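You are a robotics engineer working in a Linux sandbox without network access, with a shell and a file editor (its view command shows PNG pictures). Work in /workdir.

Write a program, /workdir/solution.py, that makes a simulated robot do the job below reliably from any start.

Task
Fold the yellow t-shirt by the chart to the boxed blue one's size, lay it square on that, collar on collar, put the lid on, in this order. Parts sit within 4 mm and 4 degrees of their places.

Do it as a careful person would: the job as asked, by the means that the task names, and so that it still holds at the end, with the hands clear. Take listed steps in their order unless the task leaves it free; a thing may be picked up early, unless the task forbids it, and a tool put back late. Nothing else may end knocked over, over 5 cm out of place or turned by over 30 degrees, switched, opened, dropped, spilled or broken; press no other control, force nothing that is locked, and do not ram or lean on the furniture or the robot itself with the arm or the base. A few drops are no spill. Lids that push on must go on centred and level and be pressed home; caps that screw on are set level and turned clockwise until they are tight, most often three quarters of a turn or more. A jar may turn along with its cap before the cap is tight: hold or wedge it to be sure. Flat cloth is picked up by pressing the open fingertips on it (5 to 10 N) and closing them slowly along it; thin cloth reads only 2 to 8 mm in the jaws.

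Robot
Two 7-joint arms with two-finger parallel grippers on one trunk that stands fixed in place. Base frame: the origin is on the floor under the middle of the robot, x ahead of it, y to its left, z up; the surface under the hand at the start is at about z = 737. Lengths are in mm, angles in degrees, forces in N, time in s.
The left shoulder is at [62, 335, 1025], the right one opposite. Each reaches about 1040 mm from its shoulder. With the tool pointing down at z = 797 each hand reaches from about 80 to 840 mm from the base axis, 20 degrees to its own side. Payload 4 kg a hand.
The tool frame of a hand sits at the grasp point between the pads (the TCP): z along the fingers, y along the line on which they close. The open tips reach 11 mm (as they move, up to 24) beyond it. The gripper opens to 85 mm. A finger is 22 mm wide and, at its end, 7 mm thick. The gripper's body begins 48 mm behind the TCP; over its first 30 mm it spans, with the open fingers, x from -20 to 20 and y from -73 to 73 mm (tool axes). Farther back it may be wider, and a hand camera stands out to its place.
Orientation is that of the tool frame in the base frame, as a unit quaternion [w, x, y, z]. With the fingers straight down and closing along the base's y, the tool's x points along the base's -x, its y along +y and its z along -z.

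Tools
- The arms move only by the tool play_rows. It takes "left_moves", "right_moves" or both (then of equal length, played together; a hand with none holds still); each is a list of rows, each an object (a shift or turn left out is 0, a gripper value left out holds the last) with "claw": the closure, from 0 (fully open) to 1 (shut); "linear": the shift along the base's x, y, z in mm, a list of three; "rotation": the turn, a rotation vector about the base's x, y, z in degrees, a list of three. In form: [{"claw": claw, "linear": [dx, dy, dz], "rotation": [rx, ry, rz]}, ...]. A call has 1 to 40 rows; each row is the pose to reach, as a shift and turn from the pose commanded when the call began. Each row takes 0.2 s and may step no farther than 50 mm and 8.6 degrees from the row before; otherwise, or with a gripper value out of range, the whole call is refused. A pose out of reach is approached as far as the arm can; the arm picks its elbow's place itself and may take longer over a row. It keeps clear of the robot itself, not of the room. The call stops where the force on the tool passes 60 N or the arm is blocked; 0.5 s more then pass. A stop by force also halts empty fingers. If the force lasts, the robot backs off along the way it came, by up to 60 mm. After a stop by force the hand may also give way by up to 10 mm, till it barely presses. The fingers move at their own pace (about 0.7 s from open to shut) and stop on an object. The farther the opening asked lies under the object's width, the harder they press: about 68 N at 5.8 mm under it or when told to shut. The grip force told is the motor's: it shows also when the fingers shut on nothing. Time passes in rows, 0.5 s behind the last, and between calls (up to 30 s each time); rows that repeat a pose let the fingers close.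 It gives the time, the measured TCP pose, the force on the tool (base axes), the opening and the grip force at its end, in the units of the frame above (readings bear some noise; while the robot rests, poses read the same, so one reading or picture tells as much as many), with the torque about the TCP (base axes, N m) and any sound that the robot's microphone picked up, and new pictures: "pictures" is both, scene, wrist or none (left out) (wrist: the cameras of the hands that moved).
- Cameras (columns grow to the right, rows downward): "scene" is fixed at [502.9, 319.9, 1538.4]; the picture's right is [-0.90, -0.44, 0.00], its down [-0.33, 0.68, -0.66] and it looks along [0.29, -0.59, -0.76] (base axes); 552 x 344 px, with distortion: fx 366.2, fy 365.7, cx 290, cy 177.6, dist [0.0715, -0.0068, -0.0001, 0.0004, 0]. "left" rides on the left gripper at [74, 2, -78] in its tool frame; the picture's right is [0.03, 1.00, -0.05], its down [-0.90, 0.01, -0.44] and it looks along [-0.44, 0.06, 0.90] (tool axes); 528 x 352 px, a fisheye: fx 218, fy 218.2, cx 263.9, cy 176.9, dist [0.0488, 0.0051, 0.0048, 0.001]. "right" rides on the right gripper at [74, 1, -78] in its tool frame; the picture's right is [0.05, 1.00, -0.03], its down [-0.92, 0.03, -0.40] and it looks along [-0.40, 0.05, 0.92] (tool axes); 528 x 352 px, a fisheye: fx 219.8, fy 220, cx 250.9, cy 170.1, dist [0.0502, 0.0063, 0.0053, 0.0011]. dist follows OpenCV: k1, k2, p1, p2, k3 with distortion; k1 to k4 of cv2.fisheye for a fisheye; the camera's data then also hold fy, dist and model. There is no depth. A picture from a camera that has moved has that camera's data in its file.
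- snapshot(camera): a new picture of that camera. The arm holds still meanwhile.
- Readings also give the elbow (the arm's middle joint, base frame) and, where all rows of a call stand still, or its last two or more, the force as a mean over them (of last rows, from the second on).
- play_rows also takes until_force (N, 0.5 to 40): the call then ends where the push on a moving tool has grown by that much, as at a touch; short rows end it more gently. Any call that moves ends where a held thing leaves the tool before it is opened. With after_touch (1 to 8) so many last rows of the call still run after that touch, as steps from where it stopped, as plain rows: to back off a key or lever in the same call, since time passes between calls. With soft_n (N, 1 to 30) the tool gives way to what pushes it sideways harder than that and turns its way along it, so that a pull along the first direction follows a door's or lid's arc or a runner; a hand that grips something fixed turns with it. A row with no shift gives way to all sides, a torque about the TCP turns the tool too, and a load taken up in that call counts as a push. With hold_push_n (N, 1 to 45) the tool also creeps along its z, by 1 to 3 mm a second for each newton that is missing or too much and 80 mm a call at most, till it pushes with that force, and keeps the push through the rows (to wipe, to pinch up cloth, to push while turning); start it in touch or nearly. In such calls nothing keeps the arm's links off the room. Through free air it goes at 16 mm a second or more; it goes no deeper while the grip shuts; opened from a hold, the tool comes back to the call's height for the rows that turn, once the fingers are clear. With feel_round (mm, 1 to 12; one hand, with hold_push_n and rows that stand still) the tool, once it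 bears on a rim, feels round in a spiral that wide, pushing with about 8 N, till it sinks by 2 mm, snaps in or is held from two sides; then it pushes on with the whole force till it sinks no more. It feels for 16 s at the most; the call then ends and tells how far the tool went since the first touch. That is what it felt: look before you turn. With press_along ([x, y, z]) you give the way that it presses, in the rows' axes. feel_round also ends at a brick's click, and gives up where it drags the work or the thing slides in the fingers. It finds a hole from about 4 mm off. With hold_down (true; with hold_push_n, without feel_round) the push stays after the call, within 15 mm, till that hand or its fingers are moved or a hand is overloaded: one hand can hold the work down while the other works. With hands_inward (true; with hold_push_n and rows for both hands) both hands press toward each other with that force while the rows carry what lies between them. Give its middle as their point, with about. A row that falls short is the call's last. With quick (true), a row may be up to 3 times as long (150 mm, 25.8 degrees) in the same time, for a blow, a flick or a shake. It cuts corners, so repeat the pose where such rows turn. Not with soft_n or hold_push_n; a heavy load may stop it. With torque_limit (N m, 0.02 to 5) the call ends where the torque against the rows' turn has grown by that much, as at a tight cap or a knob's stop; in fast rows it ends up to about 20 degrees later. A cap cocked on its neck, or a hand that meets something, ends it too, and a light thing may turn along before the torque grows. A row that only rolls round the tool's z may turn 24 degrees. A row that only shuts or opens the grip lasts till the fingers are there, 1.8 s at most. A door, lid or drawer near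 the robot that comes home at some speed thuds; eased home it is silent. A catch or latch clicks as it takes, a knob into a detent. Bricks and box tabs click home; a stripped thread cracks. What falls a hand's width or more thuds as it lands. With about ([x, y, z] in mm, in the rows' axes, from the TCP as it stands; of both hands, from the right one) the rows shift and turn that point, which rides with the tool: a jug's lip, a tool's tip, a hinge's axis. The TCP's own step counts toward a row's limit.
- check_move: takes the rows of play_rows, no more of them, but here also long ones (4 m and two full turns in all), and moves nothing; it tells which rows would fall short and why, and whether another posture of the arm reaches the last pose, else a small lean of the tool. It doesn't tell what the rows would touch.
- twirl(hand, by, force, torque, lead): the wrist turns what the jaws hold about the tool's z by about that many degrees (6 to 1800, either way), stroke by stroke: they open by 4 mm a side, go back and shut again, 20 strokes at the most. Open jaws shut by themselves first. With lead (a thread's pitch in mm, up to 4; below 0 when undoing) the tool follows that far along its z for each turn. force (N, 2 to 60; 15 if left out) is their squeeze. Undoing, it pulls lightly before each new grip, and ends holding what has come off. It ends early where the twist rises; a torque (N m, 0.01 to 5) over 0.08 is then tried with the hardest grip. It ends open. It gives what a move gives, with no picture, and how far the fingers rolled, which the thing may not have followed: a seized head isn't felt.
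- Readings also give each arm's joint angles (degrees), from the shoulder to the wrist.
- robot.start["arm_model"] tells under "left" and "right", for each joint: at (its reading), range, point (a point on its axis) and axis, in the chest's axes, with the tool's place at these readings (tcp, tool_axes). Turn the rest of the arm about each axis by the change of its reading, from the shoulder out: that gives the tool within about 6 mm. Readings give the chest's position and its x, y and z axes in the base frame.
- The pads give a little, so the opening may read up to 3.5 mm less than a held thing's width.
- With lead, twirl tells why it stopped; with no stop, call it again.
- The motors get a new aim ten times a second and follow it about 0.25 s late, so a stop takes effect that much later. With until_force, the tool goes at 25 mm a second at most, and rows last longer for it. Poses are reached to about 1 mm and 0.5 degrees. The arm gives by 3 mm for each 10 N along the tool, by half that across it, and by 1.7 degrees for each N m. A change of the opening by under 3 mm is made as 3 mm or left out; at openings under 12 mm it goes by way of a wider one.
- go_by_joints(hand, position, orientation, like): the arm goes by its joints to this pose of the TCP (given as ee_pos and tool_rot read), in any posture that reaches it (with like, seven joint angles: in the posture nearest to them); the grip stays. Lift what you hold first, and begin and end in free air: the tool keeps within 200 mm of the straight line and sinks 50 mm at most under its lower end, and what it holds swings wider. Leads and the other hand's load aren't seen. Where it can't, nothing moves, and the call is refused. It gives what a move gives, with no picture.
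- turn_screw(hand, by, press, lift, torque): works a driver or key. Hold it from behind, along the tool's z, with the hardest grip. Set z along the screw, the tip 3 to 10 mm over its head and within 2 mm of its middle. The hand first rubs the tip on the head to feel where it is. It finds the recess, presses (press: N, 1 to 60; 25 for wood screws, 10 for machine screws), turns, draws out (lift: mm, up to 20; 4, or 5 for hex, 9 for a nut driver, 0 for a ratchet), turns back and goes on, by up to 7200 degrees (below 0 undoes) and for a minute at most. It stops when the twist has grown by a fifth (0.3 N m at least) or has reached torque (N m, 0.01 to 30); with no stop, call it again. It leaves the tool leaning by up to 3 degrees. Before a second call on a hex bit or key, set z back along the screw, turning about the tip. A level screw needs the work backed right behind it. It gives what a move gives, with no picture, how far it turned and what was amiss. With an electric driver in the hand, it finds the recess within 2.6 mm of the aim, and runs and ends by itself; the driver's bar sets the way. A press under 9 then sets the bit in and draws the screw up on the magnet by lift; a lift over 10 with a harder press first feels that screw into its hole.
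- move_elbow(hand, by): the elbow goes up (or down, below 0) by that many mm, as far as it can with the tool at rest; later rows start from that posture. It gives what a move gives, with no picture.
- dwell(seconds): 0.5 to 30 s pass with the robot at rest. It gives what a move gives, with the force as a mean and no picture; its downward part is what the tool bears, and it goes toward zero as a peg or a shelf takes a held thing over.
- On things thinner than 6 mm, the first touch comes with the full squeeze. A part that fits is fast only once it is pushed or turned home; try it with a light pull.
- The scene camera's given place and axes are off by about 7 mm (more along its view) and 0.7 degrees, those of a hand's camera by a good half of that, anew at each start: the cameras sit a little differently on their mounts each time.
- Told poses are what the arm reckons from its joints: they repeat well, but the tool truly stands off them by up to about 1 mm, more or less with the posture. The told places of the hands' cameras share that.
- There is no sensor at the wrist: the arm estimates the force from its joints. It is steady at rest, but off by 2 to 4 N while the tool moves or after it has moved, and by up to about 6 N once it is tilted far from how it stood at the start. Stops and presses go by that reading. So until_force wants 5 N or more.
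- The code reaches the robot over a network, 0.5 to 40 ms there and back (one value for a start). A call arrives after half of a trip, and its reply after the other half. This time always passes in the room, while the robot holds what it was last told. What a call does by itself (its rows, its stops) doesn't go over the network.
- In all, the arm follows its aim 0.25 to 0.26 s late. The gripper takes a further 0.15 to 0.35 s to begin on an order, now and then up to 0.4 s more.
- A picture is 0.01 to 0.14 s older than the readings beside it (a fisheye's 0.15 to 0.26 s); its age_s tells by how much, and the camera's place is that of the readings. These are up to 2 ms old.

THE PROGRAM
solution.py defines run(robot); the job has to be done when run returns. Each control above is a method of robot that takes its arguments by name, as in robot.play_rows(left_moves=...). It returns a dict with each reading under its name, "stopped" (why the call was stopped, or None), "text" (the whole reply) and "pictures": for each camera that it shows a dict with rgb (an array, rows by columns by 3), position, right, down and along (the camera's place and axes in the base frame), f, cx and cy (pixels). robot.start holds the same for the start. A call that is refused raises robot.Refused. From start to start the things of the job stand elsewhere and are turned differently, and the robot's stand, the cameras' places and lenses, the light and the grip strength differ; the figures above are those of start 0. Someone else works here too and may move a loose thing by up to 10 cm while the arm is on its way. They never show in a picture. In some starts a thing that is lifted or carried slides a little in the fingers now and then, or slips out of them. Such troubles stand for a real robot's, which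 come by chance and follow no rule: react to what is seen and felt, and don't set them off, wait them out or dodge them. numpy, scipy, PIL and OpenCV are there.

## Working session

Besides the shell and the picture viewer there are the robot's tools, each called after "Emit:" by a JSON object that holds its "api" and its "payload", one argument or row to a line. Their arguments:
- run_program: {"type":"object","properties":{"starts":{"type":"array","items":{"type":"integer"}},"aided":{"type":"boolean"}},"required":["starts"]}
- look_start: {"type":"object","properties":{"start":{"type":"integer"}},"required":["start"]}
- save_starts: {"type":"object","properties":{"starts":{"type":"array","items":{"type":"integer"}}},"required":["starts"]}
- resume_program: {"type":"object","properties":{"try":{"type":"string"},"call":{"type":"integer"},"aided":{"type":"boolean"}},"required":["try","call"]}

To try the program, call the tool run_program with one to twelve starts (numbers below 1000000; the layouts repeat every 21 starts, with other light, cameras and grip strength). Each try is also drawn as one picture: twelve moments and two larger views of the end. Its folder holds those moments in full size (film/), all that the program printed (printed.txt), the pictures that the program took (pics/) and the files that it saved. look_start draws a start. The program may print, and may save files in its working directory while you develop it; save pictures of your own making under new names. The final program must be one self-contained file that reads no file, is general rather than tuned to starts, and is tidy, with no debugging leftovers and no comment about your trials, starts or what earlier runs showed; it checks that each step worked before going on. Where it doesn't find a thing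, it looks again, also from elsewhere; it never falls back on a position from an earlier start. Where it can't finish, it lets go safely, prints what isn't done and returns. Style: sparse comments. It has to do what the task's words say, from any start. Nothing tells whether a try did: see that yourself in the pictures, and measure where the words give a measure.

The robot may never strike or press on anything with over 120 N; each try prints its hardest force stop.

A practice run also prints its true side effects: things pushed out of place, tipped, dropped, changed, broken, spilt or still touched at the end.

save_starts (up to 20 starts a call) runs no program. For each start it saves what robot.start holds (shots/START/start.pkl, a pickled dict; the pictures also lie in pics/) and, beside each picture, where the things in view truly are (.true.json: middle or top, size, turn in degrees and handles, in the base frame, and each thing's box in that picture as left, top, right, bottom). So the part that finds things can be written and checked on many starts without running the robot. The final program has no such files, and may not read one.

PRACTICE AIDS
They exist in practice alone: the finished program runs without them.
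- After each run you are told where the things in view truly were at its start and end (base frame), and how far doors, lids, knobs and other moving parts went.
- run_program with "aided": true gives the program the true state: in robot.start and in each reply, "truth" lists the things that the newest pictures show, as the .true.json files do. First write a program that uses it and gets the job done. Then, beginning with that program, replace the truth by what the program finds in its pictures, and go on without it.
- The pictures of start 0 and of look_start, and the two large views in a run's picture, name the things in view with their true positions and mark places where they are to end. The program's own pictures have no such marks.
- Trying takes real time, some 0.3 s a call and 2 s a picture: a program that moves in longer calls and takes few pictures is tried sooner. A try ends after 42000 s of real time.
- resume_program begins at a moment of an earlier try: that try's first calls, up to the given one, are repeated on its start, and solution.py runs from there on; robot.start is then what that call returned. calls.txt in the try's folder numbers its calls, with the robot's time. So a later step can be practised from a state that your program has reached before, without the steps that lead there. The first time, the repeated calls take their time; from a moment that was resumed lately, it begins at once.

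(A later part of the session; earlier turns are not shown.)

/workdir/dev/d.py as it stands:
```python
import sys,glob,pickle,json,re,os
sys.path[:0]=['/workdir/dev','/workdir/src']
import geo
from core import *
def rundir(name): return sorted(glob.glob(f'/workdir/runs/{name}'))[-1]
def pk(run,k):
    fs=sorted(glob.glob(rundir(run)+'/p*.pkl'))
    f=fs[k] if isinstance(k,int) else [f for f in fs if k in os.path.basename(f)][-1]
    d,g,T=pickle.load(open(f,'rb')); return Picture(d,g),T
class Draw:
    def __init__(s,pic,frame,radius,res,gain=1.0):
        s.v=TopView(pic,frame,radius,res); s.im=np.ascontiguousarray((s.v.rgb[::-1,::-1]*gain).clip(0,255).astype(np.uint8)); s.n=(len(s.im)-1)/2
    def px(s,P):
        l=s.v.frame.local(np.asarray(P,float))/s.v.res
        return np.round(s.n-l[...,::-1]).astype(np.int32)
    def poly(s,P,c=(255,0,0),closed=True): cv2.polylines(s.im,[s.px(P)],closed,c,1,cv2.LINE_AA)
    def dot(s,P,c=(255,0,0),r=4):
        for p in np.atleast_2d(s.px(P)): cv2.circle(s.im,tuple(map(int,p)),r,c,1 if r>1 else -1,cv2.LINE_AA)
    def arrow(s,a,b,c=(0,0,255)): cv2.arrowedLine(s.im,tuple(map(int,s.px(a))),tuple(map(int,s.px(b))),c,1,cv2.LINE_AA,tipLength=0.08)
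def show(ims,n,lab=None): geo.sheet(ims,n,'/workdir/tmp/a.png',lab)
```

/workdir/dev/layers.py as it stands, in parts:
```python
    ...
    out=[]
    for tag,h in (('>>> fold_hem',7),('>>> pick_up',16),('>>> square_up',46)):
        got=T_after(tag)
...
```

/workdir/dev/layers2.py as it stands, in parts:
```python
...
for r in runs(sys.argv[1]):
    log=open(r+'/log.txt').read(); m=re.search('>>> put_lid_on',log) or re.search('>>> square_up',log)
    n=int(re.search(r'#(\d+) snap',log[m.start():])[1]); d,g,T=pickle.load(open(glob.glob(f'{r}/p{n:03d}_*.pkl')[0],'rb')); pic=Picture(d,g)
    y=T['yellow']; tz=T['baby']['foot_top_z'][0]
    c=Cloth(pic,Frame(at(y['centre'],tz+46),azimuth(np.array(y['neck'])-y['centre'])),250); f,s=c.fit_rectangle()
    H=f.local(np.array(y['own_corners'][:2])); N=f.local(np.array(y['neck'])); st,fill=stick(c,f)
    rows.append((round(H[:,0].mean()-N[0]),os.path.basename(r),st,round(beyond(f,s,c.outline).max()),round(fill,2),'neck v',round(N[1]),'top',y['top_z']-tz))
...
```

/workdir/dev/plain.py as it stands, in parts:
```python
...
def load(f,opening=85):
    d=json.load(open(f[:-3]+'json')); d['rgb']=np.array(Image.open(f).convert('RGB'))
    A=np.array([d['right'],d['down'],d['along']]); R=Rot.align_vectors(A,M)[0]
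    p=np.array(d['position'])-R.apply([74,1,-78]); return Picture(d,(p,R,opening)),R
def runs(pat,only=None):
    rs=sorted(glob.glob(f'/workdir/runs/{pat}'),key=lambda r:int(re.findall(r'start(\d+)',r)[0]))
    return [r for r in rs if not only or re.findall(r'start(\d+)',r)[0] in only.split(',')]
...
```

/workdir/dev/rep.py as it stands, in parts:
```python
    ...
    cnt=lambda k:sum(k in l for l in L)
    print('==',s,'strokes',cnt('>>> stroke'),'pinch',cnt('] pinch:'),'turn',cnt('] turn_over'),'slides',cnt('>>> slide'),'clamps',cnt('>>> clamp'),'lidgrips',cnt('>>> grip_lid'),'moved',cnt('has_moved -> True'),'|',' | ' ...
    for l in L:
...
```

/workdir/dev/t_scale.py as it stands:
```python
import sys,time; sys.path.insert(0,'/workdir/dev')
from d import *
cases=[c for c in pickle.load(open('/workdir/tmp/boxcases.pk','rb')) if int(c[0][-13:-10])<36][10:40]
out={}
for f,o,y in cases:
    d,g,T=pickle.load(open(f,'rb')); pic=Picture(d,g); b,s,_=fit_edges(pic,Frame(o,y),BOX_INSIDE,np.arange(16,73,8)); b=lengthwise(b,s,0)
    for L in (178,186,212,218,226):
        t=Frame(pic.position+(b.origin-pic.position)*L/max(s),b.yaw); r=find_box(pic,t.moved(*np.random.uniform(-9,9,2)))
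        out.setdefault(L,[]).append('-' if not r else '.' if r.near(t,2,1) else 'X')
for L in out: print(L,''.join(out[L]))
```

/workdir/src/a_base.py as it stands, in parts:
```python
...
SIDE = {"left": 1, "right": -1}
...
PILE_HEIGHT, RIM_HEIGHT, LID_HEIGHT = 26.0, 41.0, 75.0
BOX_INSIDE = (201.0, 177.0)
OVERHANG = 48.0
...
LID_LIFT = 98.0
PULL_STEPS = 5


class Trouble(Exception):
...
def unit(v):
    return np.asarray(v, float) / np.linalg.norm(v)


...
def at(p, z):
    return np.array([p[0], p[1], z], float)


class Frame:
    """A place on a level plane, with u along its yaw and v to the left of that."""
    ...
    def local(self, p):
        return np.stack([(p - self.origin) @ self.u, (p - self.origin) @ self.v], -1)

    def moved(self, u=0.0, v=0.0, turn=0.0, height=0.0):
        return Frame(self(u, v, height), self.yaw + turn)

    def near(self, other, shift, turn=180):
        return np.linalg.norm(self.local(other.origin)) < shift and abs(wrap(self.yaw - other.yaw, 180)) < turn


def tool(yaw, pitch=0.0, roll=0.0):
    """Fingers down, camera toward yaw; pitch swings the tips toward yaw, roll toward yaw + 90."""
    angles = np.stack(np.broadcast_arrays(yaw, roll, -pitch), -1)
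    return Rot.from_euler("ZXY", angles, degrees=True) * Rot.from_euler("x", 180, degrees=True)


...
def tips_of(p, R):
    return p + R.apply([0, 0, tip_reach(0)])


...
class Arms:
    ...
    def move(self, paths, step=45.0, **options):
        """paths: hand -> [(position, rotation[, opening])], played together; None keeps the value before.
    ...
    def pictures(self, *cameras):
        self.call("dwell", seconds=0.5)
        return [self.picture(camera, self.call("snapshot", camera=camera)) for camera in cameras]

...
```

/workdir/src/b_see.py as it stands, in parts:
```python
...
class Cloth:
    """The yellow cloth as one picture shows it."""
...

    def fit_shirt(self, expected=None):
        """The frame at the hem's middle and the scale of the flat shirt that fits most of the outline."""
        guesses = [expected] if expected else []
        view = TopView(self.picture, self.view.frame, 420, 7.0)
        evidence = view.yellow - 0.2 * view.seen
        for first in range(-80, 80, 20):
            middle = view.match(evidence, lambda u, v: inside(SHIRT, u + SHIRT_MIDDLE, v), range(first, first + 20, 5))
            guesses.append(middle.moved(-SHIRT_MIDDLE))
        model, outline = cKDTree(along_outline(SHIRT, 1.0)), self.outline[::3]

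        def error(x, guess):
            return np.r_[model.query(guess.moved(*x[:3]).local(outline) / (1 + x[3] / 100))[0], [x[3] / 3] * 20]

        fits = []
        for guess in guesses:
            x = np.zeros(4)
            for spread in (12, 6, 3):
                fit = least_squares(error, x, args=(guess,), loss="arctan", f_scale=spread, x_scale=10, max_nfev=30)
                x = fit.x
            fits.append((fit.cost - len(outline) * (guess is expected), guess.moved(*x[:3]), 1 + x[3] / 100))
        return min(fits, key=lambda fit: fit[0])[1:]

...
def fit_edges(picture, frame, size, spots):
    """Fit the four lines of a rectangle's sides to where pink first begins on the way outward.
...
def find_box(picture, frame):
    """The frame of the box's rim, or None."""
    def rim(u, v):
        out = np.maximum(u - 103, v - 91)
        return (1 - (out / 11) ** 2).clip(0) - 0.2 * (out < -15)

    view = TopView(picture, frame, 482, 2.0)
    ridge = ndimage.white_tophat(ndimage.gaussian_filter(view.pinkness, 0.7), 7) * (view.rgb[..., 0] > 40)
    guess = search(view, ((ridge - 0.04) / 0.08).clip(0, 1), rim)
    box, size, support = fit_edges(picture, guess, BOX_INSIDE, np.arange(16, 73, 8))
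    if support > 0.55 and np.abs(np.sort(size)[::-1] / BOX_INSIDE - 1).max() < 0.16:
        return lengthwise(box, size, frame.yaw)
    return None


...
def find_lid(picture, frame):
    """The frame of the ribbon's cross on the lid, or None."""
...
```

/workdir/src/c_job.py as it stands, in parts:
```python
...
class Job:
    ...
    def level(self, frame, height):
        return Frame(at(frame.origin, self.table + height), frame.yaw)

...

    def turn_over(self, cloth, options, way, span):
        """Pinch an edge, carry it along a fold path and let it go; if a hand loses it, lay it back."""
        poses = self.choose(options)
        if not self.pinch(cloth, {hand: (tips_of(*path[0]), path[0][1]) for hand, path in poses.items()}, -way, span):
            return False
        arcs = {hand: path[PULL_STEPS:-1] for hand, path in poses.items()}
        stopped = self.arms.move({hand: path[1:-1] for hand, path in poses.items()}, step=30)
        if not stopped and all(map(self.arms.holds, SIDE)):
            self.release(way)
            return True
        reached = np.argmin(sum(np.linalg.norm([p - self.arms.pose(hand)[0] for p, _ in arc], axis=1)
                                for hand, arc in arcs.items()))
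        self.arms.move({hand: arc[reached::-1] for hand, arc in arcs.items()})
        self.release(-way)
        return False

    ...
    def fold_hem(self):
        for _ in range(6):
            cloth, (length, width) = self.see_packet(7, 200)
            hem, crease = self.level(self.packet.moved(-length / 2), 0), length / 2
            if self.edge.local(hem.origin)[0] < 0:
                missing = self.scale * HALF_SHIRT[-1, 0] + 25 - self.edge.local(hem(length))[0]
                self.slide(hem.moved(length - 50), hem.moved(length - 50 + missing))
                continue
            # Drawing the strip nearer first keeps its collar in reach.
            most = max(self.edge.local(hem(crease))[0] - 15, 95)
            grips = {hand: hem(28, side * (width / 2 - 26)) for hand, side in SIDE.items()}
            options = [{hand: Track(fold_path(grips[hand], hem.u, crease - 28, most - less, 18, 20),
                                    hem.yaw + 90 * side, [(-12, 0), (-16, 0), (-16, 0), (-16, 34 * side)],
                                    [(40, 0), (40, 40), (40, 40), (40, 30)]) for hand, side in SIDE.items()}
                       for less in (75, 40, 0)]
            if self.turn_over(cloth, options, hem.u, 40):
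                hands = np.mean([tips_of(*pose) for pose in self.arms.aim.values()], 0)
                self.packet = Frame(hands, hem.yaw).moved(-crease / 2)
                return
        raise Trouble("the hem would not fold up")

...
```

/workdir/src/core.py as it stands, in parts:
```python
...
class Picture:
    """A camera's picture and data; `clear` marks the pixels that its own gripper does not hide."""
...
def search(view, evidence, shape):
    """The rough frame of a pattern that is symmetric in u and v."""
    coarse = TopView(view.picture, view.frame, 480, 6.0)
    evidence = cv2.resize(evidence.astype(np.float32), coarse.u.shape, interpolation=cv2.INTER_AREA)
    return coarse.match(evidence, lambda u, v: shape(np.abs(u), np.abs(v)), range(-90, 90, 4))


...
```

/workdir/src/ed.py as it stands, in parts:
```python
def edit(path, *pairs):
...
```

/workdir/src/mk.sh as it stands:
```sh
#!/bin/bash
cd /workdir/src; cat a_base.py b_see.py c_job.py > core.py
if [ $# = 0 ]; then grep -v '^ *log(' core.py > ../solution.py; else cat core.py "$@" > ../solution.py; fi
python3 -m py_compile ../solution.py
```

```bash
cd /workdir/dev && cat > layers3.py <<'EOF'
from plain import *
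num=lambda s:np.array([float(x) for x in re.findall(r'-?\d+\.?\d*',s)])
rows=[]
for r in runs(sys.argv[1]):
    log=open(r+'/log.txt').read(); a=log.index('>>> fold_hem'); b=log.index('=== fold_hem'); seg=log[a:b]
    def T_at(n): return pickle.load(open(glob.glob(f'{r}/p{n:03d}_*.pkl')[0],'rb'))[2]['yellow']
    m=list(re.finditer(r'#(\d+) === fit_rectangle -> (.*)',seg))[-1]; x=num(m[2]); f=Frame(x[:3],x[3]); L=x[4]; y0=T_at(int(m[1]))
    y1=T_at(int(re.search(r'#(\d+) snap',log[log.index('>>> pick_up'):])[1])); y2=T_at(int(re.search(r'#(\d+) snap',log[log.index('>>> square_up'):])[1]))
    ys=T_at(int(re.findall(r'#(\d+) snap',log[:log.index('>>> clamp')])[-1]))
    def hands(tag):
        m=list(re.finditer(tag+r':\d+ stop.*\n(.*)\n(.*)',seg))[-1]; return num(m[1]),num(m[2])
    p0=hands('pinch'); p1=hands('turn_over'); tl=num(re.findall(r'plan \S+ \S+ (.*)',seg)[-1]).reshape(2,4,2)
    tip=np.mean([tips_of(p1[i][:3],tool(f.yaw+90*s,*tl[i,3])) for i,s in ((0,1),(1,-1))],0)
    pull=L/2-28-f.local(tip)[0]
    neck=f.local(np.array(y1['neck']))-f.local(np.array(y0['neck']))+(pull,0)
    hem=f.local(np.mean(y1['own_corners'][:2],0))-f.local(tip)
    def hn(y):
        u=unit(at(np.array(y['neck'])-y['centre'],0)); return (np.mean(y['own_corners'][:2],0)-y['neck'])@u
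    over=float(re.findall(r'overhang (\S+)',log)[-1])
    rows.append([hn(y2),hn(ys),hn(y1),pull,*neck,*hem,p0[0][6],p0[1][6],L,over,f.yaw,np.mean(f.local(np.array(y0['own_corners'][:2]))[:,0])+L/2,int(r.split('start')[1])])
rows=np.array(sorted(rows)); print('box slid table pull necku neckv hemu hemv oL oR L over yaw hem0 start'); print(rows)
print(rows.mean(0),rows.std(0),np.corrcoef(rows.T)[0].round(2).tolist(),sep='\n')
EOF
python3 layers3.py '02[567]_*'
```

```text
box slid table pull necku neckv hemu hemv oL oR L over yaw hem0 start
[[-18.6   3.4   4.  191.7  10.  -10.1  38.   -7.    3.5   3.5 347.6  50.1 -30.3   8.7   3. ]
 [-18.5  -7.   -6.5 179.6  12.1 -13.5  35.    2.2   3.1   3.6 339.7  47.9  -6.3   6.1  16. ]
 [-12.    0.3  -0.7 209.9   2.7 -21.2  33.3  -1.8   3.2   4.  328.7  49.9   5.8   6.1  15. ]
 [-10.    3.7   3.8 187.6   6.6 -14.1  33.5   0.9   2.3   3.2 345.8  47.8 -31.3   6.6  45. ]
 [ -9.2   5.1   8.9 192.8   4.7  -0.9  35.9  10.3   2.4   2.8 349.1  55.1 -10.7   5.6   9. ]
 [ -6.6   2.8   3.  184.3  14.4 -18.2  45.7   0.    4.4   3.2 341.8  49.3 -39.9   6.8   7. ]
 [ -5.8   2.2   0.2 186.6   2.  -14.2  31.6   0.4   3.2   3.2 337.8  48.9   4.3   5.7  25. ]
 [ -4.7  11.6  10.1 194.9   1.   -4.1  38.6   3.7   3.6   4.4 336.8  50.4 -11.3  -0.   51. ]
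 [ -0.8  12.2  12.8 189.2   3.1   4.5  43.4  -2.    6.4   7.6 335.2  50.1  -5.1  -1.6   5. ]
 [ -0.7   5.9   7.  181.2  -0.8  -5.9  33.9  -5.3   3.6   4.  341.1  51.7 -13.9   9.9  18. ]
 [ -0.6  10.9  12.5 181.3  -0.5  14.   43.9   1.    3.2   3.6 334.1  45.6 -33.9   3.6  41. ]
 [  0.3   3.3   3.9 191.    3.4   6.9  34.3  -4.6   3.6   4.3 339.9  49.8  -7.7   3.1   8. ]
 [  0.7   8.5   9.3 191.   -1.8 -20.1  35.    1.5   2.8   3.6 341.   51.9 -35.3   5.9  19. ]
 [  1.   11.   11.2 182.5   2.7  -8.9  39.5   2.1   2.8   3.6 342.   49.4  -4.1   3.8  12. ]
 [  1.9   3.4   1.7 193.    1.5 -14.1  31.1   3.7   3.2   3.2 339.8  50.9  -5.7   4.5  14. ]
 [  1.9  12.1  10.8 184.7  -0.1  -8.7  37.5  13.6   3.2   4.8 341.3  50.4  -2.7   4.5  42. ]
 [  2.3  12.3  13.4 187.8   0.1  -5.2  40.6   5.2   3.9   3.9 332.5  49.7   3.6   4.6   4. ]
 [  2.9   3.2   2.2 186.6   6.6  -5.   36.   -1.9   3.6   3.3 336.2  50.    4.8   5.    4. ]
 [  3.4  10.6  10.6 189.7   0.2   7.4  37.6  15.1   3.4   3.  333.7  53.3 -11.8   3.2  43. ]
 [  5.4   5.5   6.2 178.3   1.9  17.9  39.3  -5.    3.3   3.3 335.7  50.5  -6.9   4.7   6. ]
 [  5.5  17.1  18.  188.2  -0.4   8.3  42.6   0.5   3.1   3.1 344.8  49.7 -16.    3.2  17. ]
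 [  5.6  12.   12.5 186.5   6.   -9.1  42.8   2.5   4.5   4.9 345.2  49.7 -31.3   8.2  11. ]
 [  6.4  17.6  18.  188.   -0.4   1.2  43.5   3.6   4.4   4.8 340.1  46.8  -3.3   4.5  10. ]
 [  6.8  12.2  11.3 191.9   2.9   6.9  36.3  -0.1   4.    3.2 347.1  50.6   4.2   9.8  46. ]
 [  6.9  14.3  14.2 194.9  -1.1   0.6  39.4  -1.2   4.4   3.2 338.9  50.3 -15.2   4.5  59. ]
 [  7.   14.   14.6 183.7  10.5 -11.4  50.7   0.1   4.2   4.6 340.6  45.8 -15.4   5.3  13. ]
 [  7.8  17.9  17.4 183.4   0.4  11.3  47.8  -5.9   3.6   6.  333.5  46.5   0.4   2.4  57. ]
 [  8.2   9.5   8.3 187.5   2.7  -9.9  39.2   1.    3.2   3.6 341.   53.5  -4.    5.   44. ]
 [  8.3  14.1  15.3 190.9  -1.5 -14.8  38.9   2.9   3.6   3.1 341.5  49.2  -4.1   7.1   0. ]
 [  9.6  23.7  23.2 176.1  -2.4  -1.2  44.8  -1.8   3.5   4.  340.8  50.2  -7.8   4.4  58. ]
 [  9.6  16.   15.  185.1   0.3  -5.4  42.8   2.5   4.1   4.9 335.3  49.8 -14.8   0.6   1. ]
 [  9.8   8.3   7.9 189.    1.  -11.7  43.5   7.    3.2   3.5 334.5  48.6  -7.2   5.4   2. ]
 [ 10.5  16.8  16.8 186.2  -2.6  -6.3  39.1   6.6   3.6   3.6 341.8  49.2 -35.7   5.6  40. ]
 [ 10.7  17.3  17.1 185.2   0.2  -5.   43.4  -4.3   3.9   3.5 340.1  48.8  -3.4   6.3  48. ]
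 [ 11.7  21.9  22.3 171.    0.5  -5.9  50.4  -1.9   3.8   3.1 335.5  45.2 -31.1   0.9  20. ]
 [ 16.2   6.4   6.6 185.4  -3.1 -14.8  35.6   3.9   2.8   4.  338.5  50.2  -4.2   5.3  23. ]]
[  2.   10.   10.1 187.1   2.3  -5.   39.6   1.3   3.6   3.9 339.4  49.6 -11.9   4.9  23.2]
[ 8.1  6.5  6.6  6.4  4.1  9.6  4.9  4.9  0.7  0.9  4.5  2.1 13.   2.4 18.7]
[1.0, 0.72, 0.69, -0.32, -0.62, 0.25, 0.45, 0.08, 0.2, 0.1, -0.17, -0.12, 0.12, -0.21, 0.19]
```

```bash
cd /workdir && for n in 028 029 030 031 032 033; do d=$(ls -d runs/${n}_* | head -1); echo $d $(ls -d runs/${n}_* | wc -l); sed -n '/>>> fold_hem/,/=== fold_hem/p' $d/log.txt | grep -c snap; done; cat src/res.py src/t4.py src/t3.py
```

```text
runs/028_start42 1
0
runs/029_start42 1
21
runs/030_start40 12
3
runs/031_start43 1
0
runs/032_start1 12
0
runs/033_start22 12
0

def restore(robot, name):
    """Job with the state of the run whose calls match this moment."""
    import glob
    for run in sorted(glob.glob(f"/workdir/runs/{name}")):
        for line in open(run + "/calls.txt"):
            n, t = line.split()[:2]
            f = f"{run}/state{int(n):03d}.pk"
            if abs(float(t) - robot.start["t"]) < 0.11 and glob.glob(f):
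                g = glob.glob(f"{run}/p{int(n):03d}_right.pkl")
                if g and np.linalg.norm(_pickle.load(open(g[0], "rb"))[1][0] - robot.start["right_ee_pos"]) > 3: continue
                job = Job.__new__(Job); job.arms = Arms(robot)
                state, job.arms.camera_error = _pickle.load(open(f, "rb"))
                for k, v in state.items():
                    setattr(job, k, Frame(*v[1:]) if isinstance(v, tuple) and isinstance(v[0], str) else v)
                log("restored", f); job.source = run
                return job
    raise SystemExit("no state")

def watch(job, label):
    job.arms.picture("left", job.arms.call("snapshot", camera="left")); Y = TRUTH["yellow"]; F = job.pile
    P = np.array([tips_of(*job.arms.pose("right")), Y["centre"], Y["neck"]] + Y["own_corners"][:2])
    log("WATCH", _N[0], label, np.c_[F.local(P), P[:, 2] - F.origin[2]].round().tolist())

def droop(job, label):
    job.arms.picture("right", job.arms.call("snapshot", camera="right")); Y = TRUTH["yellow"]
    p, R = job.arms.pose("right"); tip = tips_of(p, R); F = Frame(tip, azimuth(R.apply([1, 0, 0])) + 90)
    P = np.array([Y["centre"], Y["neck"]] + Y["own_corners"][:2])
    log("DROOP", label, job.arms.now["t"], np.c_[F.local(P), P[:, 2] - tip[2]].round().tolist(), Y["top_z"] - tip[2])

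def clamp(self, grip):
    def pose(u, v, height, roll):
        return tips_at(grip(u, v, height), tool(grip.yaw + 90, 0, -roll))

    way_in = [pose(-42, -60, 130, 30), pose(-47, 0, 70, 55), pose(-42, 0, 8, 76), pose(0, 0, 0, 76)]
    self.arms.move({"right": [pose(0, -60, 200, 0)]})
    self.arms.go_elbow_up("right", *way_in[0])
    if not self.arms.move({"right": way_in[1:]}):
        self.arms.move({"right": [(*pose(0, 0, 3 * k, 76), 85 - 85 * k / 4) for k in (1, 2, 3, 4, 4)]})
    droop(self, "shut")
    self.arms.move({"right": [pose(5, 0, 60, 76), pose(25, 0, 130, 65), pose(48, -30, 185, 40), pose(48, -60, 215, 0)]}, step=30)
    return self.arms.holds("right")
Job.clamp = clamp

def run(robot):
    job = self = restore(robot, "019_start*"); arms = job.arms
    for l, r in (([0, 0, 10], [0, 0, 10]), ([50, -300, 0], [0, 40, 0]), ([700, 0, 0], [0, 0, 0])):
        t = _time.time()
        r = robot.check_move(left_moves=[{"linear": l}], right_moves=[{"linear": r}]); log("CHECK", _time.time() - t, {k: v for k, v in r.items() if k != "truth"})
    free, length = job.pick_up()
    for s in (0, 1, 1, 2, 4):
        if s: arms.call("dwell", seconds=s)
        droop(job, s)

def run(robot):
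    job = Job(robot); arms = job.arms
    arms.go({hand: arms.swing(hand, job.rest(hand)[0], 0) for hand in SIDE})
    cloth = job.see_cloth(job.spot_yellow(job.first.values()), 3, 250)
    job.shirt, _ = cloth.fit_shirt(); job.touch_table(cloth)
    rng = np.random.default_rng(int(abs(robot.start["left_ee_pos"][2]) * 10))
    cases = [(36, -1), (50, -1), (36, -2.5), (50, -2.5), (36, 0.5), (62, -1)]
    for k in rng.permutation(6):
        o, z = cases[k]
        job.see_shirt(); sh = job.shirt
        R = tool(sh.yaw, 26)
        grips = {"left": (sh(264, 185), sh.v), "right": (sh(36, -112), -sh.v)}
        pose = lambda h, x: tips_on(at(grips[h][0] + grips[h][1] * (x / 2 - (o - 36) * 0.8), job.table + z), R, x)
        job.hover({h: pose(h, o) for h in SIDE}, o)
        arms.move({h: [(pose(h, o)[0] + d * UP, R) for d in (16, 6, 0)] for h in SIDE})
        f0 = [arms.push(h) for h in SIDE]
        arms.move({h: [(*pose(h, x), x) for x in np.linspace(o, 0, 5)[1:]] + [(None, None)] for h in SIDE})
        o1 = [arms.opening(h) for h in SIDE]
        arms.pictures(*SIDE)
        arms.move({h: [(pose(h, 0)[0] + 40 * UP - 12 * grips[h][1], R)] for h in SIDE})
        o2 = [arms.opening(h) for h in SIDE]
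        arms.pictures(*SIDE); c = TRUTH["yellow"]["own_corners"]
        log("PINCH", o, z, f0, o1, o2, [round(c[i][2] - job.table) for i in (2, 0)], _N[0])
        arms.move({h: [(pose(h, 0)[0] + 5 * UP, R), (pose(h, 0)[0] + 5 * UP + 5 * grips[h][1], R, 30), (pose(h, 0)[0] + 5 * UP + 10 * grips[h][1], R), (pose(h, 0)[0] + 5 * UP + 45 * grips[h][1], R)] for h in SIDE})
```

```bash
cd /workdir/dev && sed -n '/>>> fold_hem/,/=== fold_hem/p' ../runs/029_start42/log.txt | cut -c1-110 | grep -v "^  *left" | head -70; python3 - <<'EOF'
from plain import *
fs=sorted(glob.glob('/workdir/runs/029_start42/p*.pkl')); ims=[];labs=[]
for f in fs[5:21]:
    d,g,T=pickle.load(open(f,'rb')); pic=Picture(d,g); D=Draw(pic,Frame([600,60,744],-3),200,1.0); ims.append(D.im); labs.append(os.path.basename(f)+f' {g[0].round()}')
show(ims,4,labs)
EOF
```

```text
#0 >>> fold_hem
#1 [149s t=97.4] travel:631 stop=None
       right [ 629.7   70.8 1052.7] F [1.7, -1.5, 0.4] o 84.8 0.2 q [ 43  46  14  38  -2  81 -38]
#3 snap {'camera': 'right'} [[[725.0, 79.0, 744.0], [[880.0, 148.0, 745.0], [549.0, 161.0, 749.0], [542.0, 15.
#3 === fit_rectangle -> (F([716.5  79.9 744.8], -2.7), ([341.1, 151.1]))
plan 50 1.32 {'left': [(-14, 0), (-16, 1), (-19, -10), (-24, 8)], 'right': [(-14, 0), (-16, 1), (-23, 9), (-36
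#4 can True
#5 [154s t=104.3] come_down:667 stop=None
       right [551.3  32.2 820.9] F [0.5, -0.6, -0.4] o 40.4 0.0 q [  41   49   19   79  -34   52 -100]
#7 snap {'camera': 'left'} [[[725.0, 79.0, 744.0], [[880.0, 148.0, 745.0], [549.0, 161.0, 749.0], [542.0, 15.0
#8 snap {'camera': 'right'} [[[725.0, 79.0, 744.0], [[880.0, 148.0, 745.0], [549.0, 161.0, 749.0], [542.0, 15.
#8 === has_moved -> False
#8 === has_moved -> False
#9 [163s t=108.5] come_down:671 stop=None
       right [552.2  32.5 764.6] F [-0.3, -1.5, 6.2] o 40.8 0.9 q [ 40  54  17  80 -37  45 -97]
#10 [179s t=110.6] pinch:830 stop=None
       right [572.5  31.4 766.4] F [-1.2, -0.5, 5.0] o 4.0 16.8 q [ 38  55  18  76 -36  48 -98]
#11 snap {'camera': 'left'} [[[726.0, 79.0, 744.0], [[879.0, 147.0, 746.0], [578.0, 160.0, 740.0], [554.0, 26.
#12 snap {'camera': 'right'} [[[726.0, 79.0, 744.0], [[879.0, 147.0, 746.0], [578.0, 160.0, 740.0], [554.0, 26
#13 snap {'camera': 'scene'} [[[726.0, 79.0, 744.0], [[879.0, 147.0, 746.0], [578.0, 160.0, 740.0], [554.0, 26
TIP 1 [(([-141.3,   49.6]), 5.57), (([-141.5,  -49.4]), 5.37)]
#14 [200s t=113.0] turn_over:1182 stop=None
       right [387.7  39.3 782. ] F [0.3, -1.1, -0.3] o 3.6 16.0 q [ 48  39  10 110 -44  25 -94]
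#15 snap {'camera': 'left'} [[[544.0, 87.0, 744.0], [[699.0, 155.0, 746.0], [392.0, 169.0, 754.0], [380.0, 26.
#16 snap {'camera': 'right'} [[[544.0, 87.0, 744.0], [[699.0, 155.0, 746.0], [392.0, 169.0, 754.0], [380.0, 26
#17 snap {'camera': 'scene'} [[[544.0, 87.0, 744.0], [[699.0, 155.0, 746.0], [392.0, 169.0, 754.0], [380.0, 26
TIP 6 [(([-327.7,   50.7]), 22.12), (([-326.1,  -49.6]), 21.18)]
#18 [218s t=115.0] turn_over:1182 stop=None
       right [444.   35.6 867.9] F [-0.9, -0.8, 0.0] o 3.6 16.6 q [ 48  32  16 105 -38  33 -97]
#19 snap {'camera': 'left'} [[[555.0, 86.0, 763.0], [[699.0, 155.0, 745.0], [451.0, 165.0, 838.0], [434.0, 25.
#20 snap {'camera': 'right'} [[[555.0, 86.0, 763.0], [[699.0, 155.0, 745.0], [451.0, 165.0, 838.0], [434.0, 25
#21 snap {'camera': 'scene'} [[[555.0, 86.0, 763.0], [[699.0, 155.0, 745.0], [451.0, 165.0, 838.0], [434.0, 25
TIP 9 [(([-269.1,   49.6]), 106.66), (([-267.7,  -49.3]), 107.62)]
#22 [230s t=116.2] turn_over:1182 stop=None
       right [526.8  29.9 888.4] F [-0.6, 0.1, 0.3] o 3.6 15.9 q [ 41  35  16  95 -39  38 -92]
#23 snap {'camera': 'left'} [[[575.0, 86.0, 770.0], [[699.0, 155.0, 745.0], [513.0, 159.0, 753.0], [509.0, 16.
#24 snap {'camera': 'right'} [[[575.0, 86.0, 770.0], [[699.0, 155.0, 745.0], [512.0, 159.0, 753.0], [509.0, 16
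#25 snap {'camera': 'scene'} [[[575.0, 86.0, 770.0], [[699.0, 155.0, 745.0], [512.0, 159.0, 753.0], [509.0, 16
TIP 11 [(([-184.2,   50.2]), 127.67), (([-183.6,  -50.1]), 128.64)]
#26 [247s t=117.9] turn_over:1182 stop=None
       right [610.7  24.9 868.9] F [0.2, 0.5, 0.0] o 3.6 16.2 q [ 30  46  13  78 -42  49 -88]
#27 snap {'camera': 'left'} [[[599.0, 85.0, 768.0], [[699.0, 156.0, 745.0], [534.0, 158.0, 751.0], [533.0, 13.
#28 snap {'camera': 'right'} [[[599.0, 85.0, 768.0], [[699.0, 156.0, 745.0], [534.0, 158.0, 751.0], [533.0, 13
#29 snap {'camera': 'scene'} [[[599.0, 85.0, 768.0], [[699.0, 156.0, 745.0], [534.0, 158.0, 751.0], [533.0, 13
TIP 13 [(([-100.1,   50.3]), 108.94), (([-101.1,  -49.5]), 109.63)]
#30 [269s t=120.0] turn_over:1182 stop=None
       right [674.4  18.5 785.6] F [-0.1, -0.2, -0.6] o 3.6 16.3 q [ 18  67   8  52 -46  65 -89]
#31 snap {'camera': 'left'} [[[620.0, 84.0, 751.0], [[702.0, 157.0, 745.0], [546.0, 156.0, 751.0], [546.0, 12.
#32 snap {'camera': 'right'} [[[620.0, 84.0, 751.0], [[702.0, 157.0, 745.0], [546.0, 156.0, 751.0], [546.0, 12
#33 snap {'camera': 'scene'} [[[620.0, 84.0, 751.0], [[702.0, 157.0, 745.0], [546.0, 156.0, 751.0], [546.0, 12
TIP 16 [(([-42. ,  49.4]), 25.63), (([-41.7, -50.2]), 27.94)]
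#34 [284s t=121.9] release:843 stop=None
       right [704.7  15.9 833.4] F [0.7, 0.4, -1.1] o 29.6 0.0 q [ 17  68  10  39 -44  75 -96]
#34 === fold_hem -> NoneTraceback (most recent call last):
  File "<stdin>", line 5, in <module>
  File "/workdir/dev/d.py", line 20, in show
    def show(ims,n,lab=None): geo.sheet(ims,n,'/workdir/tmp/a.png',lab)
                              ~~~~~~~~~^^^^^^^^^^^^^^^^^^^^^^^^^^^^^^^^
  File "/workdir/dev/geo.py", line 37, in sheet
    h=max(i.shape[0] for i in ims); w=max(i.shape[1] for i in ims)
ValueError: max() iterable argument is empty
```

View /workdir/tmp/a.png

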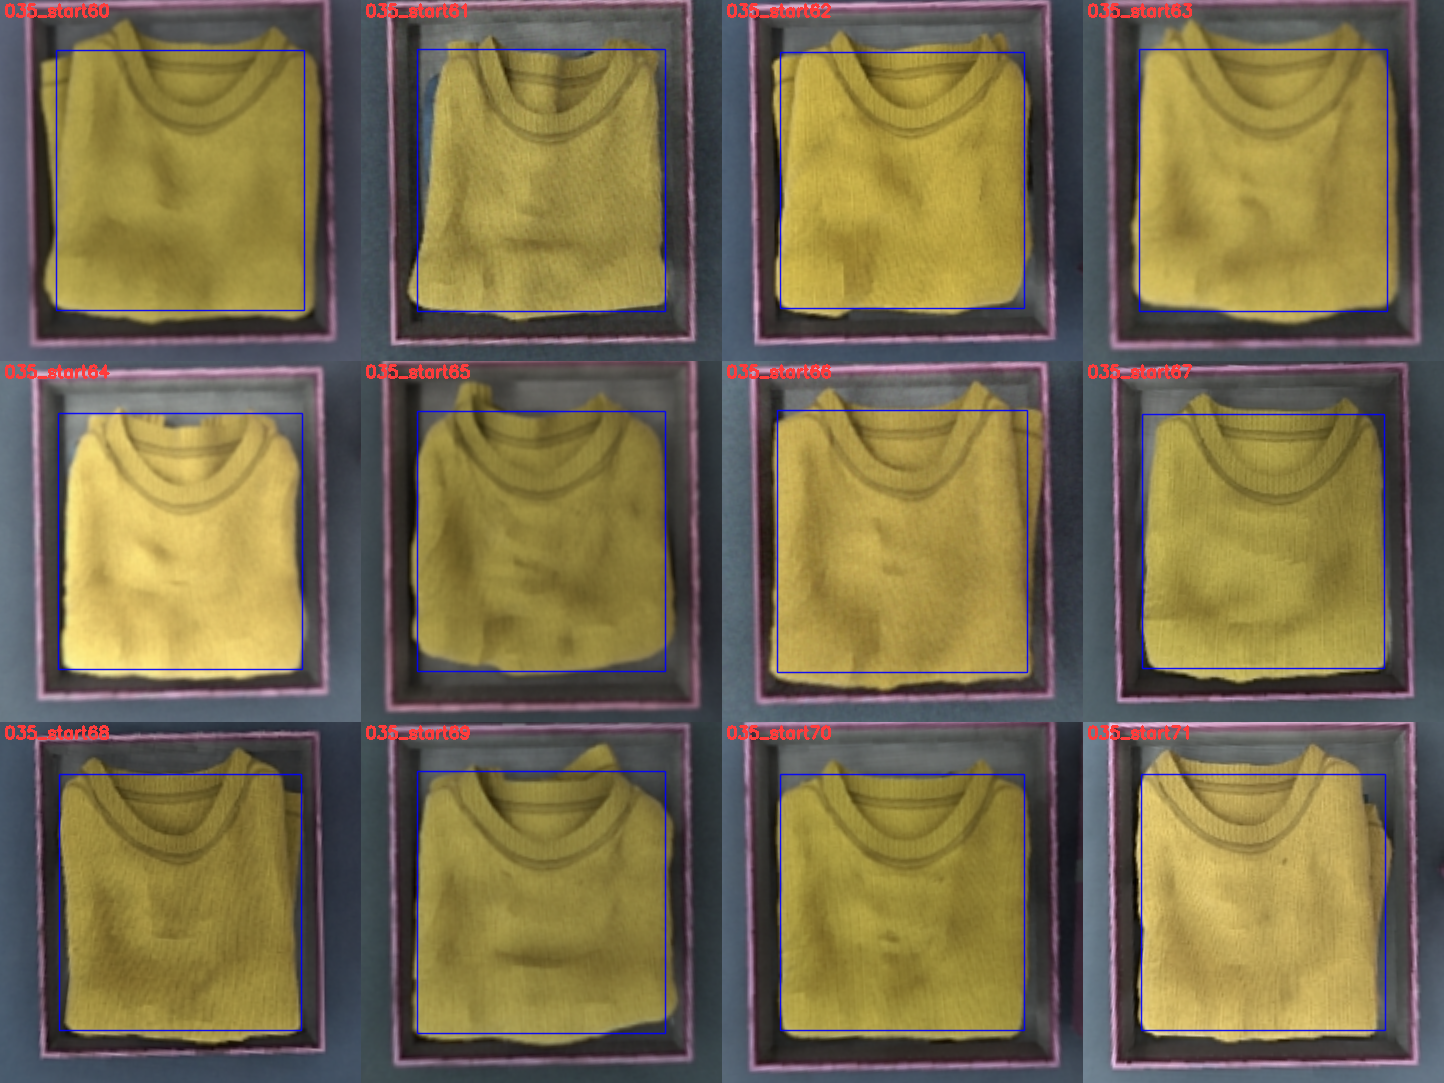

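```bash
cd /workdir/dev && python3 - <<'EOF'
from plain import *
fs=sorted(glob.glob('/workdir/runs/029_start42/pics/*t.png')); ims=[];labs=[]
print([os.path.basename(f) for f in fs])
L=[i for i,f in enumerate(fs) if 'left' in f]
for i in L[-4:-1]:
  for f in fs[i:i+2]:
    pic,R=load(f,4); D=Draw(pic,Frame([620,85,745],-3),175,1.0); ims+=[D.im,pic.data['rgb']]; labs+=[os.path.basename(f)]*2
show(ims,4,labs)
EOF
```

```text
['075_right.png', '078_right.png', '083_left.png', '084_right.png', '088_left.png', '089_right.png', '092_left.png', '093_right.png', '096_left.png', '097_right.png', '100_left.png', '101_right.png', '104_left.png', '105_right.png', '108_left.png', '109_right.png', '116_right.png']
```

View /workdir/tmp/a.png

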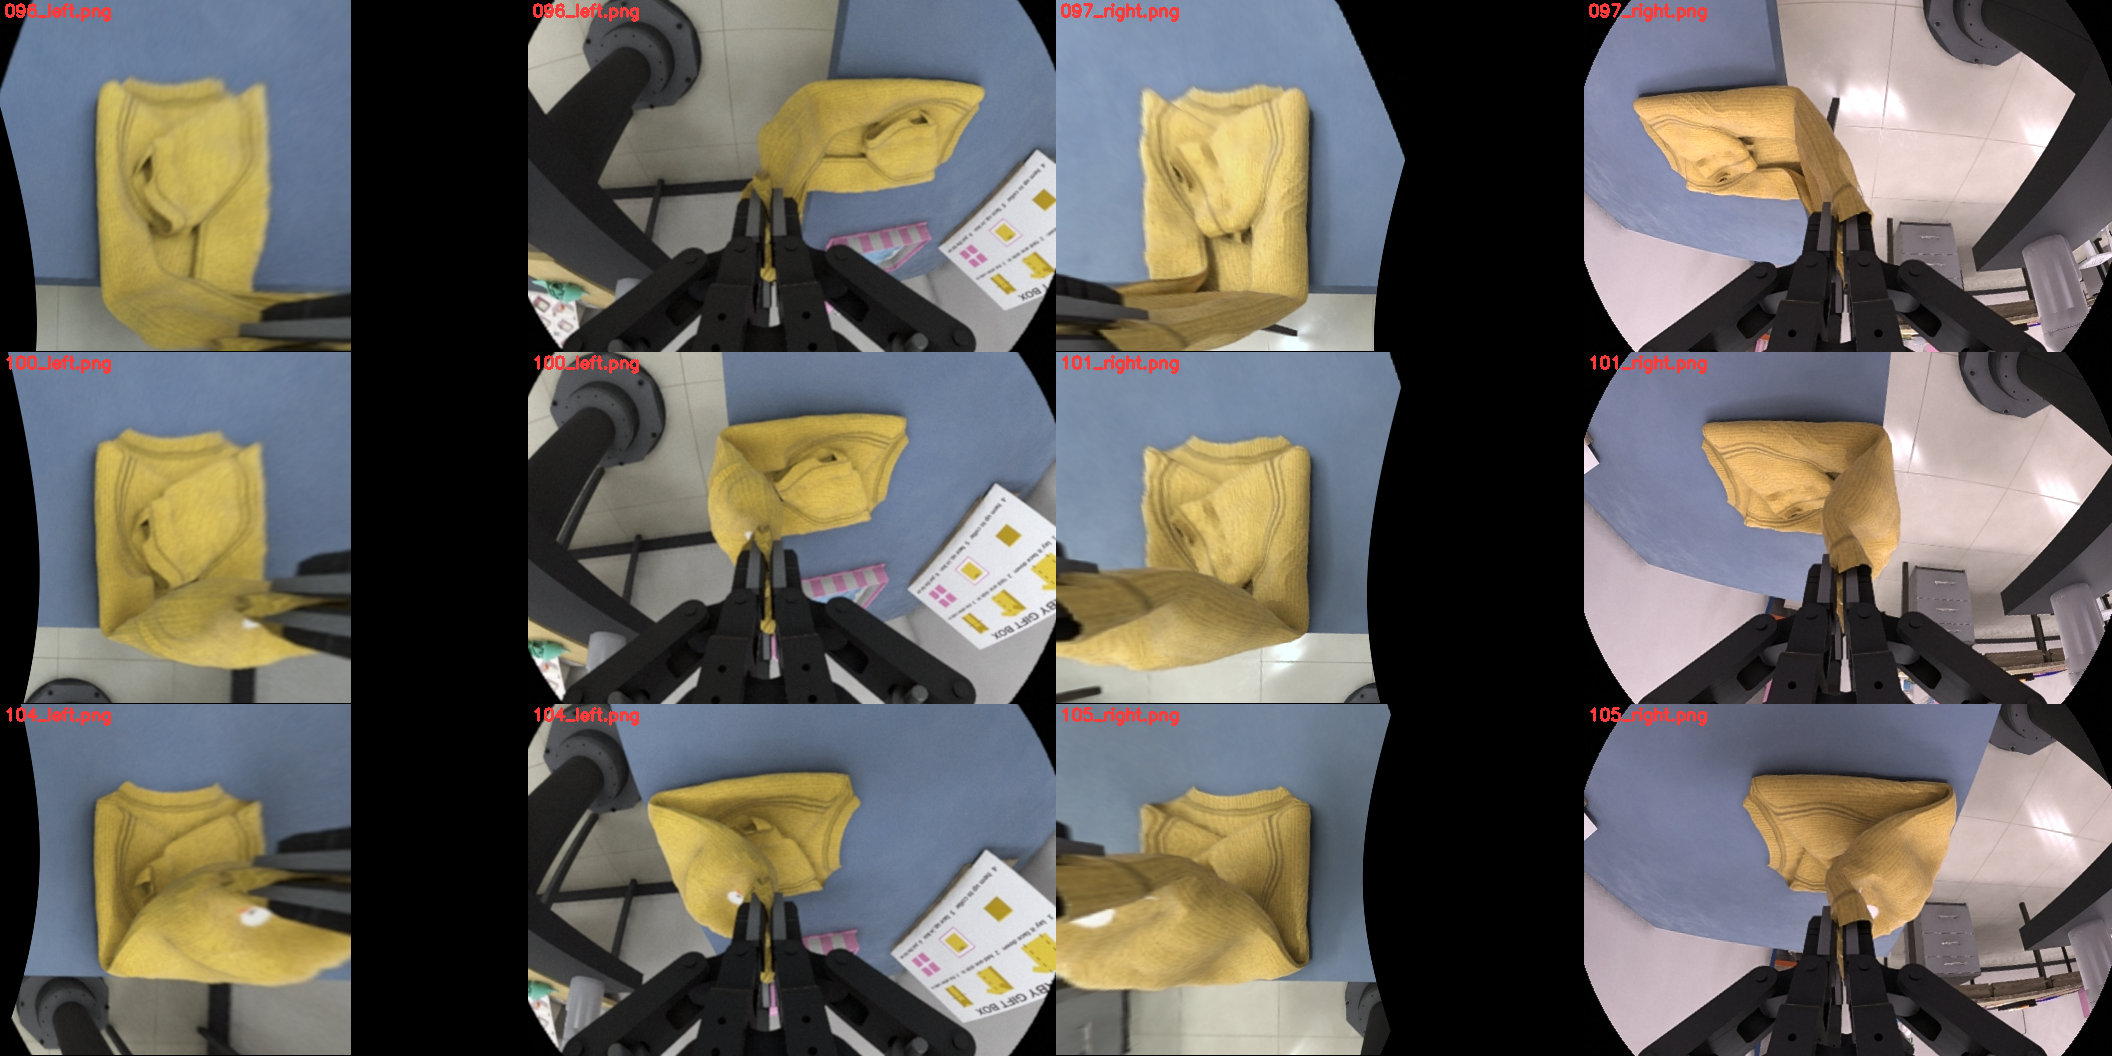

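```bash
cd /workdir/src && cat > /tmp/e.py <<'EOF'
import sys; sys.path.insert(0,'/workdir/src')
from ed import edit
edit('a_base.py', "BOX_INSIDE = (201.0, 177.0)", "BOX_INSIDE = np.array([201.0, 177.0])")
edit('a_base.py', "PULL_STEPS = 5\n", "PULL_STEPS = 5\nSTEER_STEP = PULL_STEPS + 7\n")
edit('b_see.py', """    guess = search(view, ((ridge - 0.04) / 0.08).clip(0, 1), rim)
    box, size, support = fit_edges(picture, guess, BOX_INSIDE, np.arange(16, 73, 8))
""", """    fits = []
    for scale in (1, 0.92, 1.08):
        guess = search(view, ((ridge - 0.04) / 0.08).clip(0, 1), lambda u, v: rim(u / scale, v / scale))
        fits.append(fit_edges(picture, guess, scale * BOX_INSIDE, np.arange(16, 73, 8)))
    box, size, support = max(fits, key=lambda fit: fit[2])
""")
edit('b_see.py', """    def fit_shirt(self, expected=None):""", """    def stray(self, points):
        \"\"\"The small shift that takes the outline onto the points; none if they do not fit it.\"\"\"
        if len(points) < 40:
            return np.zeros(3)
        shifts = np.mgrid[-30:31:1.5, -30:31:1.5, :1].reshape(3, -1).T
        misfit = cKDTree(self.outline[:, :2]).query((points - shifts[:, None])[..., :2])[0].clip(0, 6).mean(1)
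        log("stray", len(points), misfit.min())
        return shifts[misfit.argmin()] * (misfit.min() < 3)

    def fit_shirt(self, expected=None):""")
edit('c_job.py', """    def turn_over(self, cloth, options, way, span):""", """    def aim_at_collar(self, cloth, poses):
        \"\"\"Bend the rest of the hem's path toward the collar end, which strays as the strip is drawn along.\"\"\"
        pull = at(tips_of(*poses["left"][PULL_STEPS]) - tips_of(*poses["left"][0]), 0)
        crease, seen = self.level(Frame(self.packet.origin + pull, self.packet.yaw), 5), []
        for side, picture in zip(SIDE.values(), self.arms.pictures(*SIDE)):
            outline = Cloth(picture, crease, 250).outline
            u, v = crease.local(outline).T
            seen.append(outline[(u > 95) & (side * v > -20)])
        along, aside = crease.local(crease.origin + cloth.stray(np.vstack(seen) - pull))
        log("STRAY", along, aside)
        for hand, path in poses.items():
            shift = (along - SIDE[hand] * aside / 4) * crease.u + 0.9 * aside * crease.v
            path[STEER_STEP:] = [(p + min(k / 3, 1) * shift, R) for k, (p, R) in enumerate(path[STEER_STEP:], 1)]

    def turn_over(self, cloth, options, way, span, steer=None):""")
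edit('c_job.py', """        arcs = {hand: path[PULL_STEPS:-1] for hand, path in poses.items()}
        stopped = self.arms.move({hand: path[1:-1] for hand, path in poses.items()}, step=30)
""", """        stopped = self.arms.move({hand: path[1:STEER_STEP if steer else -1] for hand, path in poses.items()}, step=30)
        if steer and not stopped:
            steer(cloth, poses)
            stopped = self.arms.move({hand: path[STEER_STEP:-1] for hand, path in poses.items()}, step=30)
""")
edit('c_job.py', """        reached = np.argmin(""", """        arcs = {hand: path[PULL_STEPS:-1] for hand, path in poses.items()}
        reached = np.argmin(""")
edit('c_job.py', "hem.u, crease - 28, most - less", "hem.u, crease - 31, most - less")
edit('c_job.py', "self.turn_over(cloth, options, hem.u, 40)", "self.turn_over(cloth, options, hem.u, 40, self.aim_at_collar)")
EOF
python3 /tmp/e.py && ./mk.sh dbg.py && cd .. && python3 dev/t_scale.py && cat > dev/t_box2.py <<'EOF'
from plain import *
import random; random.seed(2); cases=[]
for rd in runs('0[23]*'):
    if not os.path.exists(rd+'/log.txt'): continue
    for m in re.finditer(r'#(\d+) === find_(box|lid) -> (?:None|F\(\[ *(\S+) +(\S+) +(\S+) *\], (\S+)\))',open(rd+'/log.txt').read()):
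        f=f'{rd}/p{int(m[1]):03d}_right.pkl'
        if os.path.exists(f): cases.append((f,m[2],m[3] and Frame([float(m[i]) for i in (3,4,5)],float(m[6]))))
n=0
for f,kind,old in random.sample([c for c in cases if c[1]=='box' and c[2]],250):
    d,g,T=pickle.load(open(f,'rb')); new=find_box(Picture(d,g),old.moved(*np.random.uniform(-9,9,2))); n+=1
    if not new or not new.near(old,1.5,1): print(f,new and (old.local(new.origin),new.yaw-old.yaw))
print(n); out={}
for f,kind,old in random.sample([c for c in cases if c[1]=='lid' and c[2]],25):
    d,g,T=pickle.load(open(f,'rb')); pic=Picture(d,g)
    for k in (0.88,0.94,1.06,1.12):
        t=Frame(pic.position+(old.origin-pic.position)*k,old.yaw); r=find_lid(pic,t.moved(*np.random.uniform(-9,9,2)))
        out.setdefault(k,[]).append('-' if not r else '.' if r.near(t,2,1) else 'X')
for L in out: print(L,''.join(out[L]))
EOF
cd dev; python3 t_box2.py
```

```text
178 ..............................
186 ..............................
212 ..............................
218 ..............................
226 ..............................
/workdir/runs/032_start28/p037_right.pkl (array([-0. ,  8.6]), 0.28865822020208043)
/workdir/runs/025_start18/p101_right.pkl (array([ 7.1, -0. ]), 0.05563847935840727)
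/workdir/runs/027_start46/p094_right.pkl (array([19.8,  0.2]), 89.93775433878386)
/workdir/runs/027_start41/p118_right.pkl (array([-2.,  0.]), 0.020695135038522494)
250
0.88 .........................
0.94 .........................
1.06 .........................
1.12 .........................
```

```bash
cd /workdir/src && sed -i 's/box, size, support = max(fits, key=lambda fit: fit\[2\])/box, size, support = max(fits, key=lambda fit: max(fit[2], 0.8))/' b_see.py && ./mk.sh dbg.py && cd .. && python3 dev/t_scale.py && cd dev && python3 t_box2.py | head -5
```

```text
178 ..............................
186 ..............................
212 ..............................
218 ..............................
226 ..............................
/workdir/runs/032_start28/p037_right.pkl (array([-0. ,  8.6]), 0.27323422850003)
/workdir/runs/027_start41/p118_right.pkl (array([-2.1,  0. ]), 0.005994201122135223)
250
0.88 .........................
0.94 .........................
```

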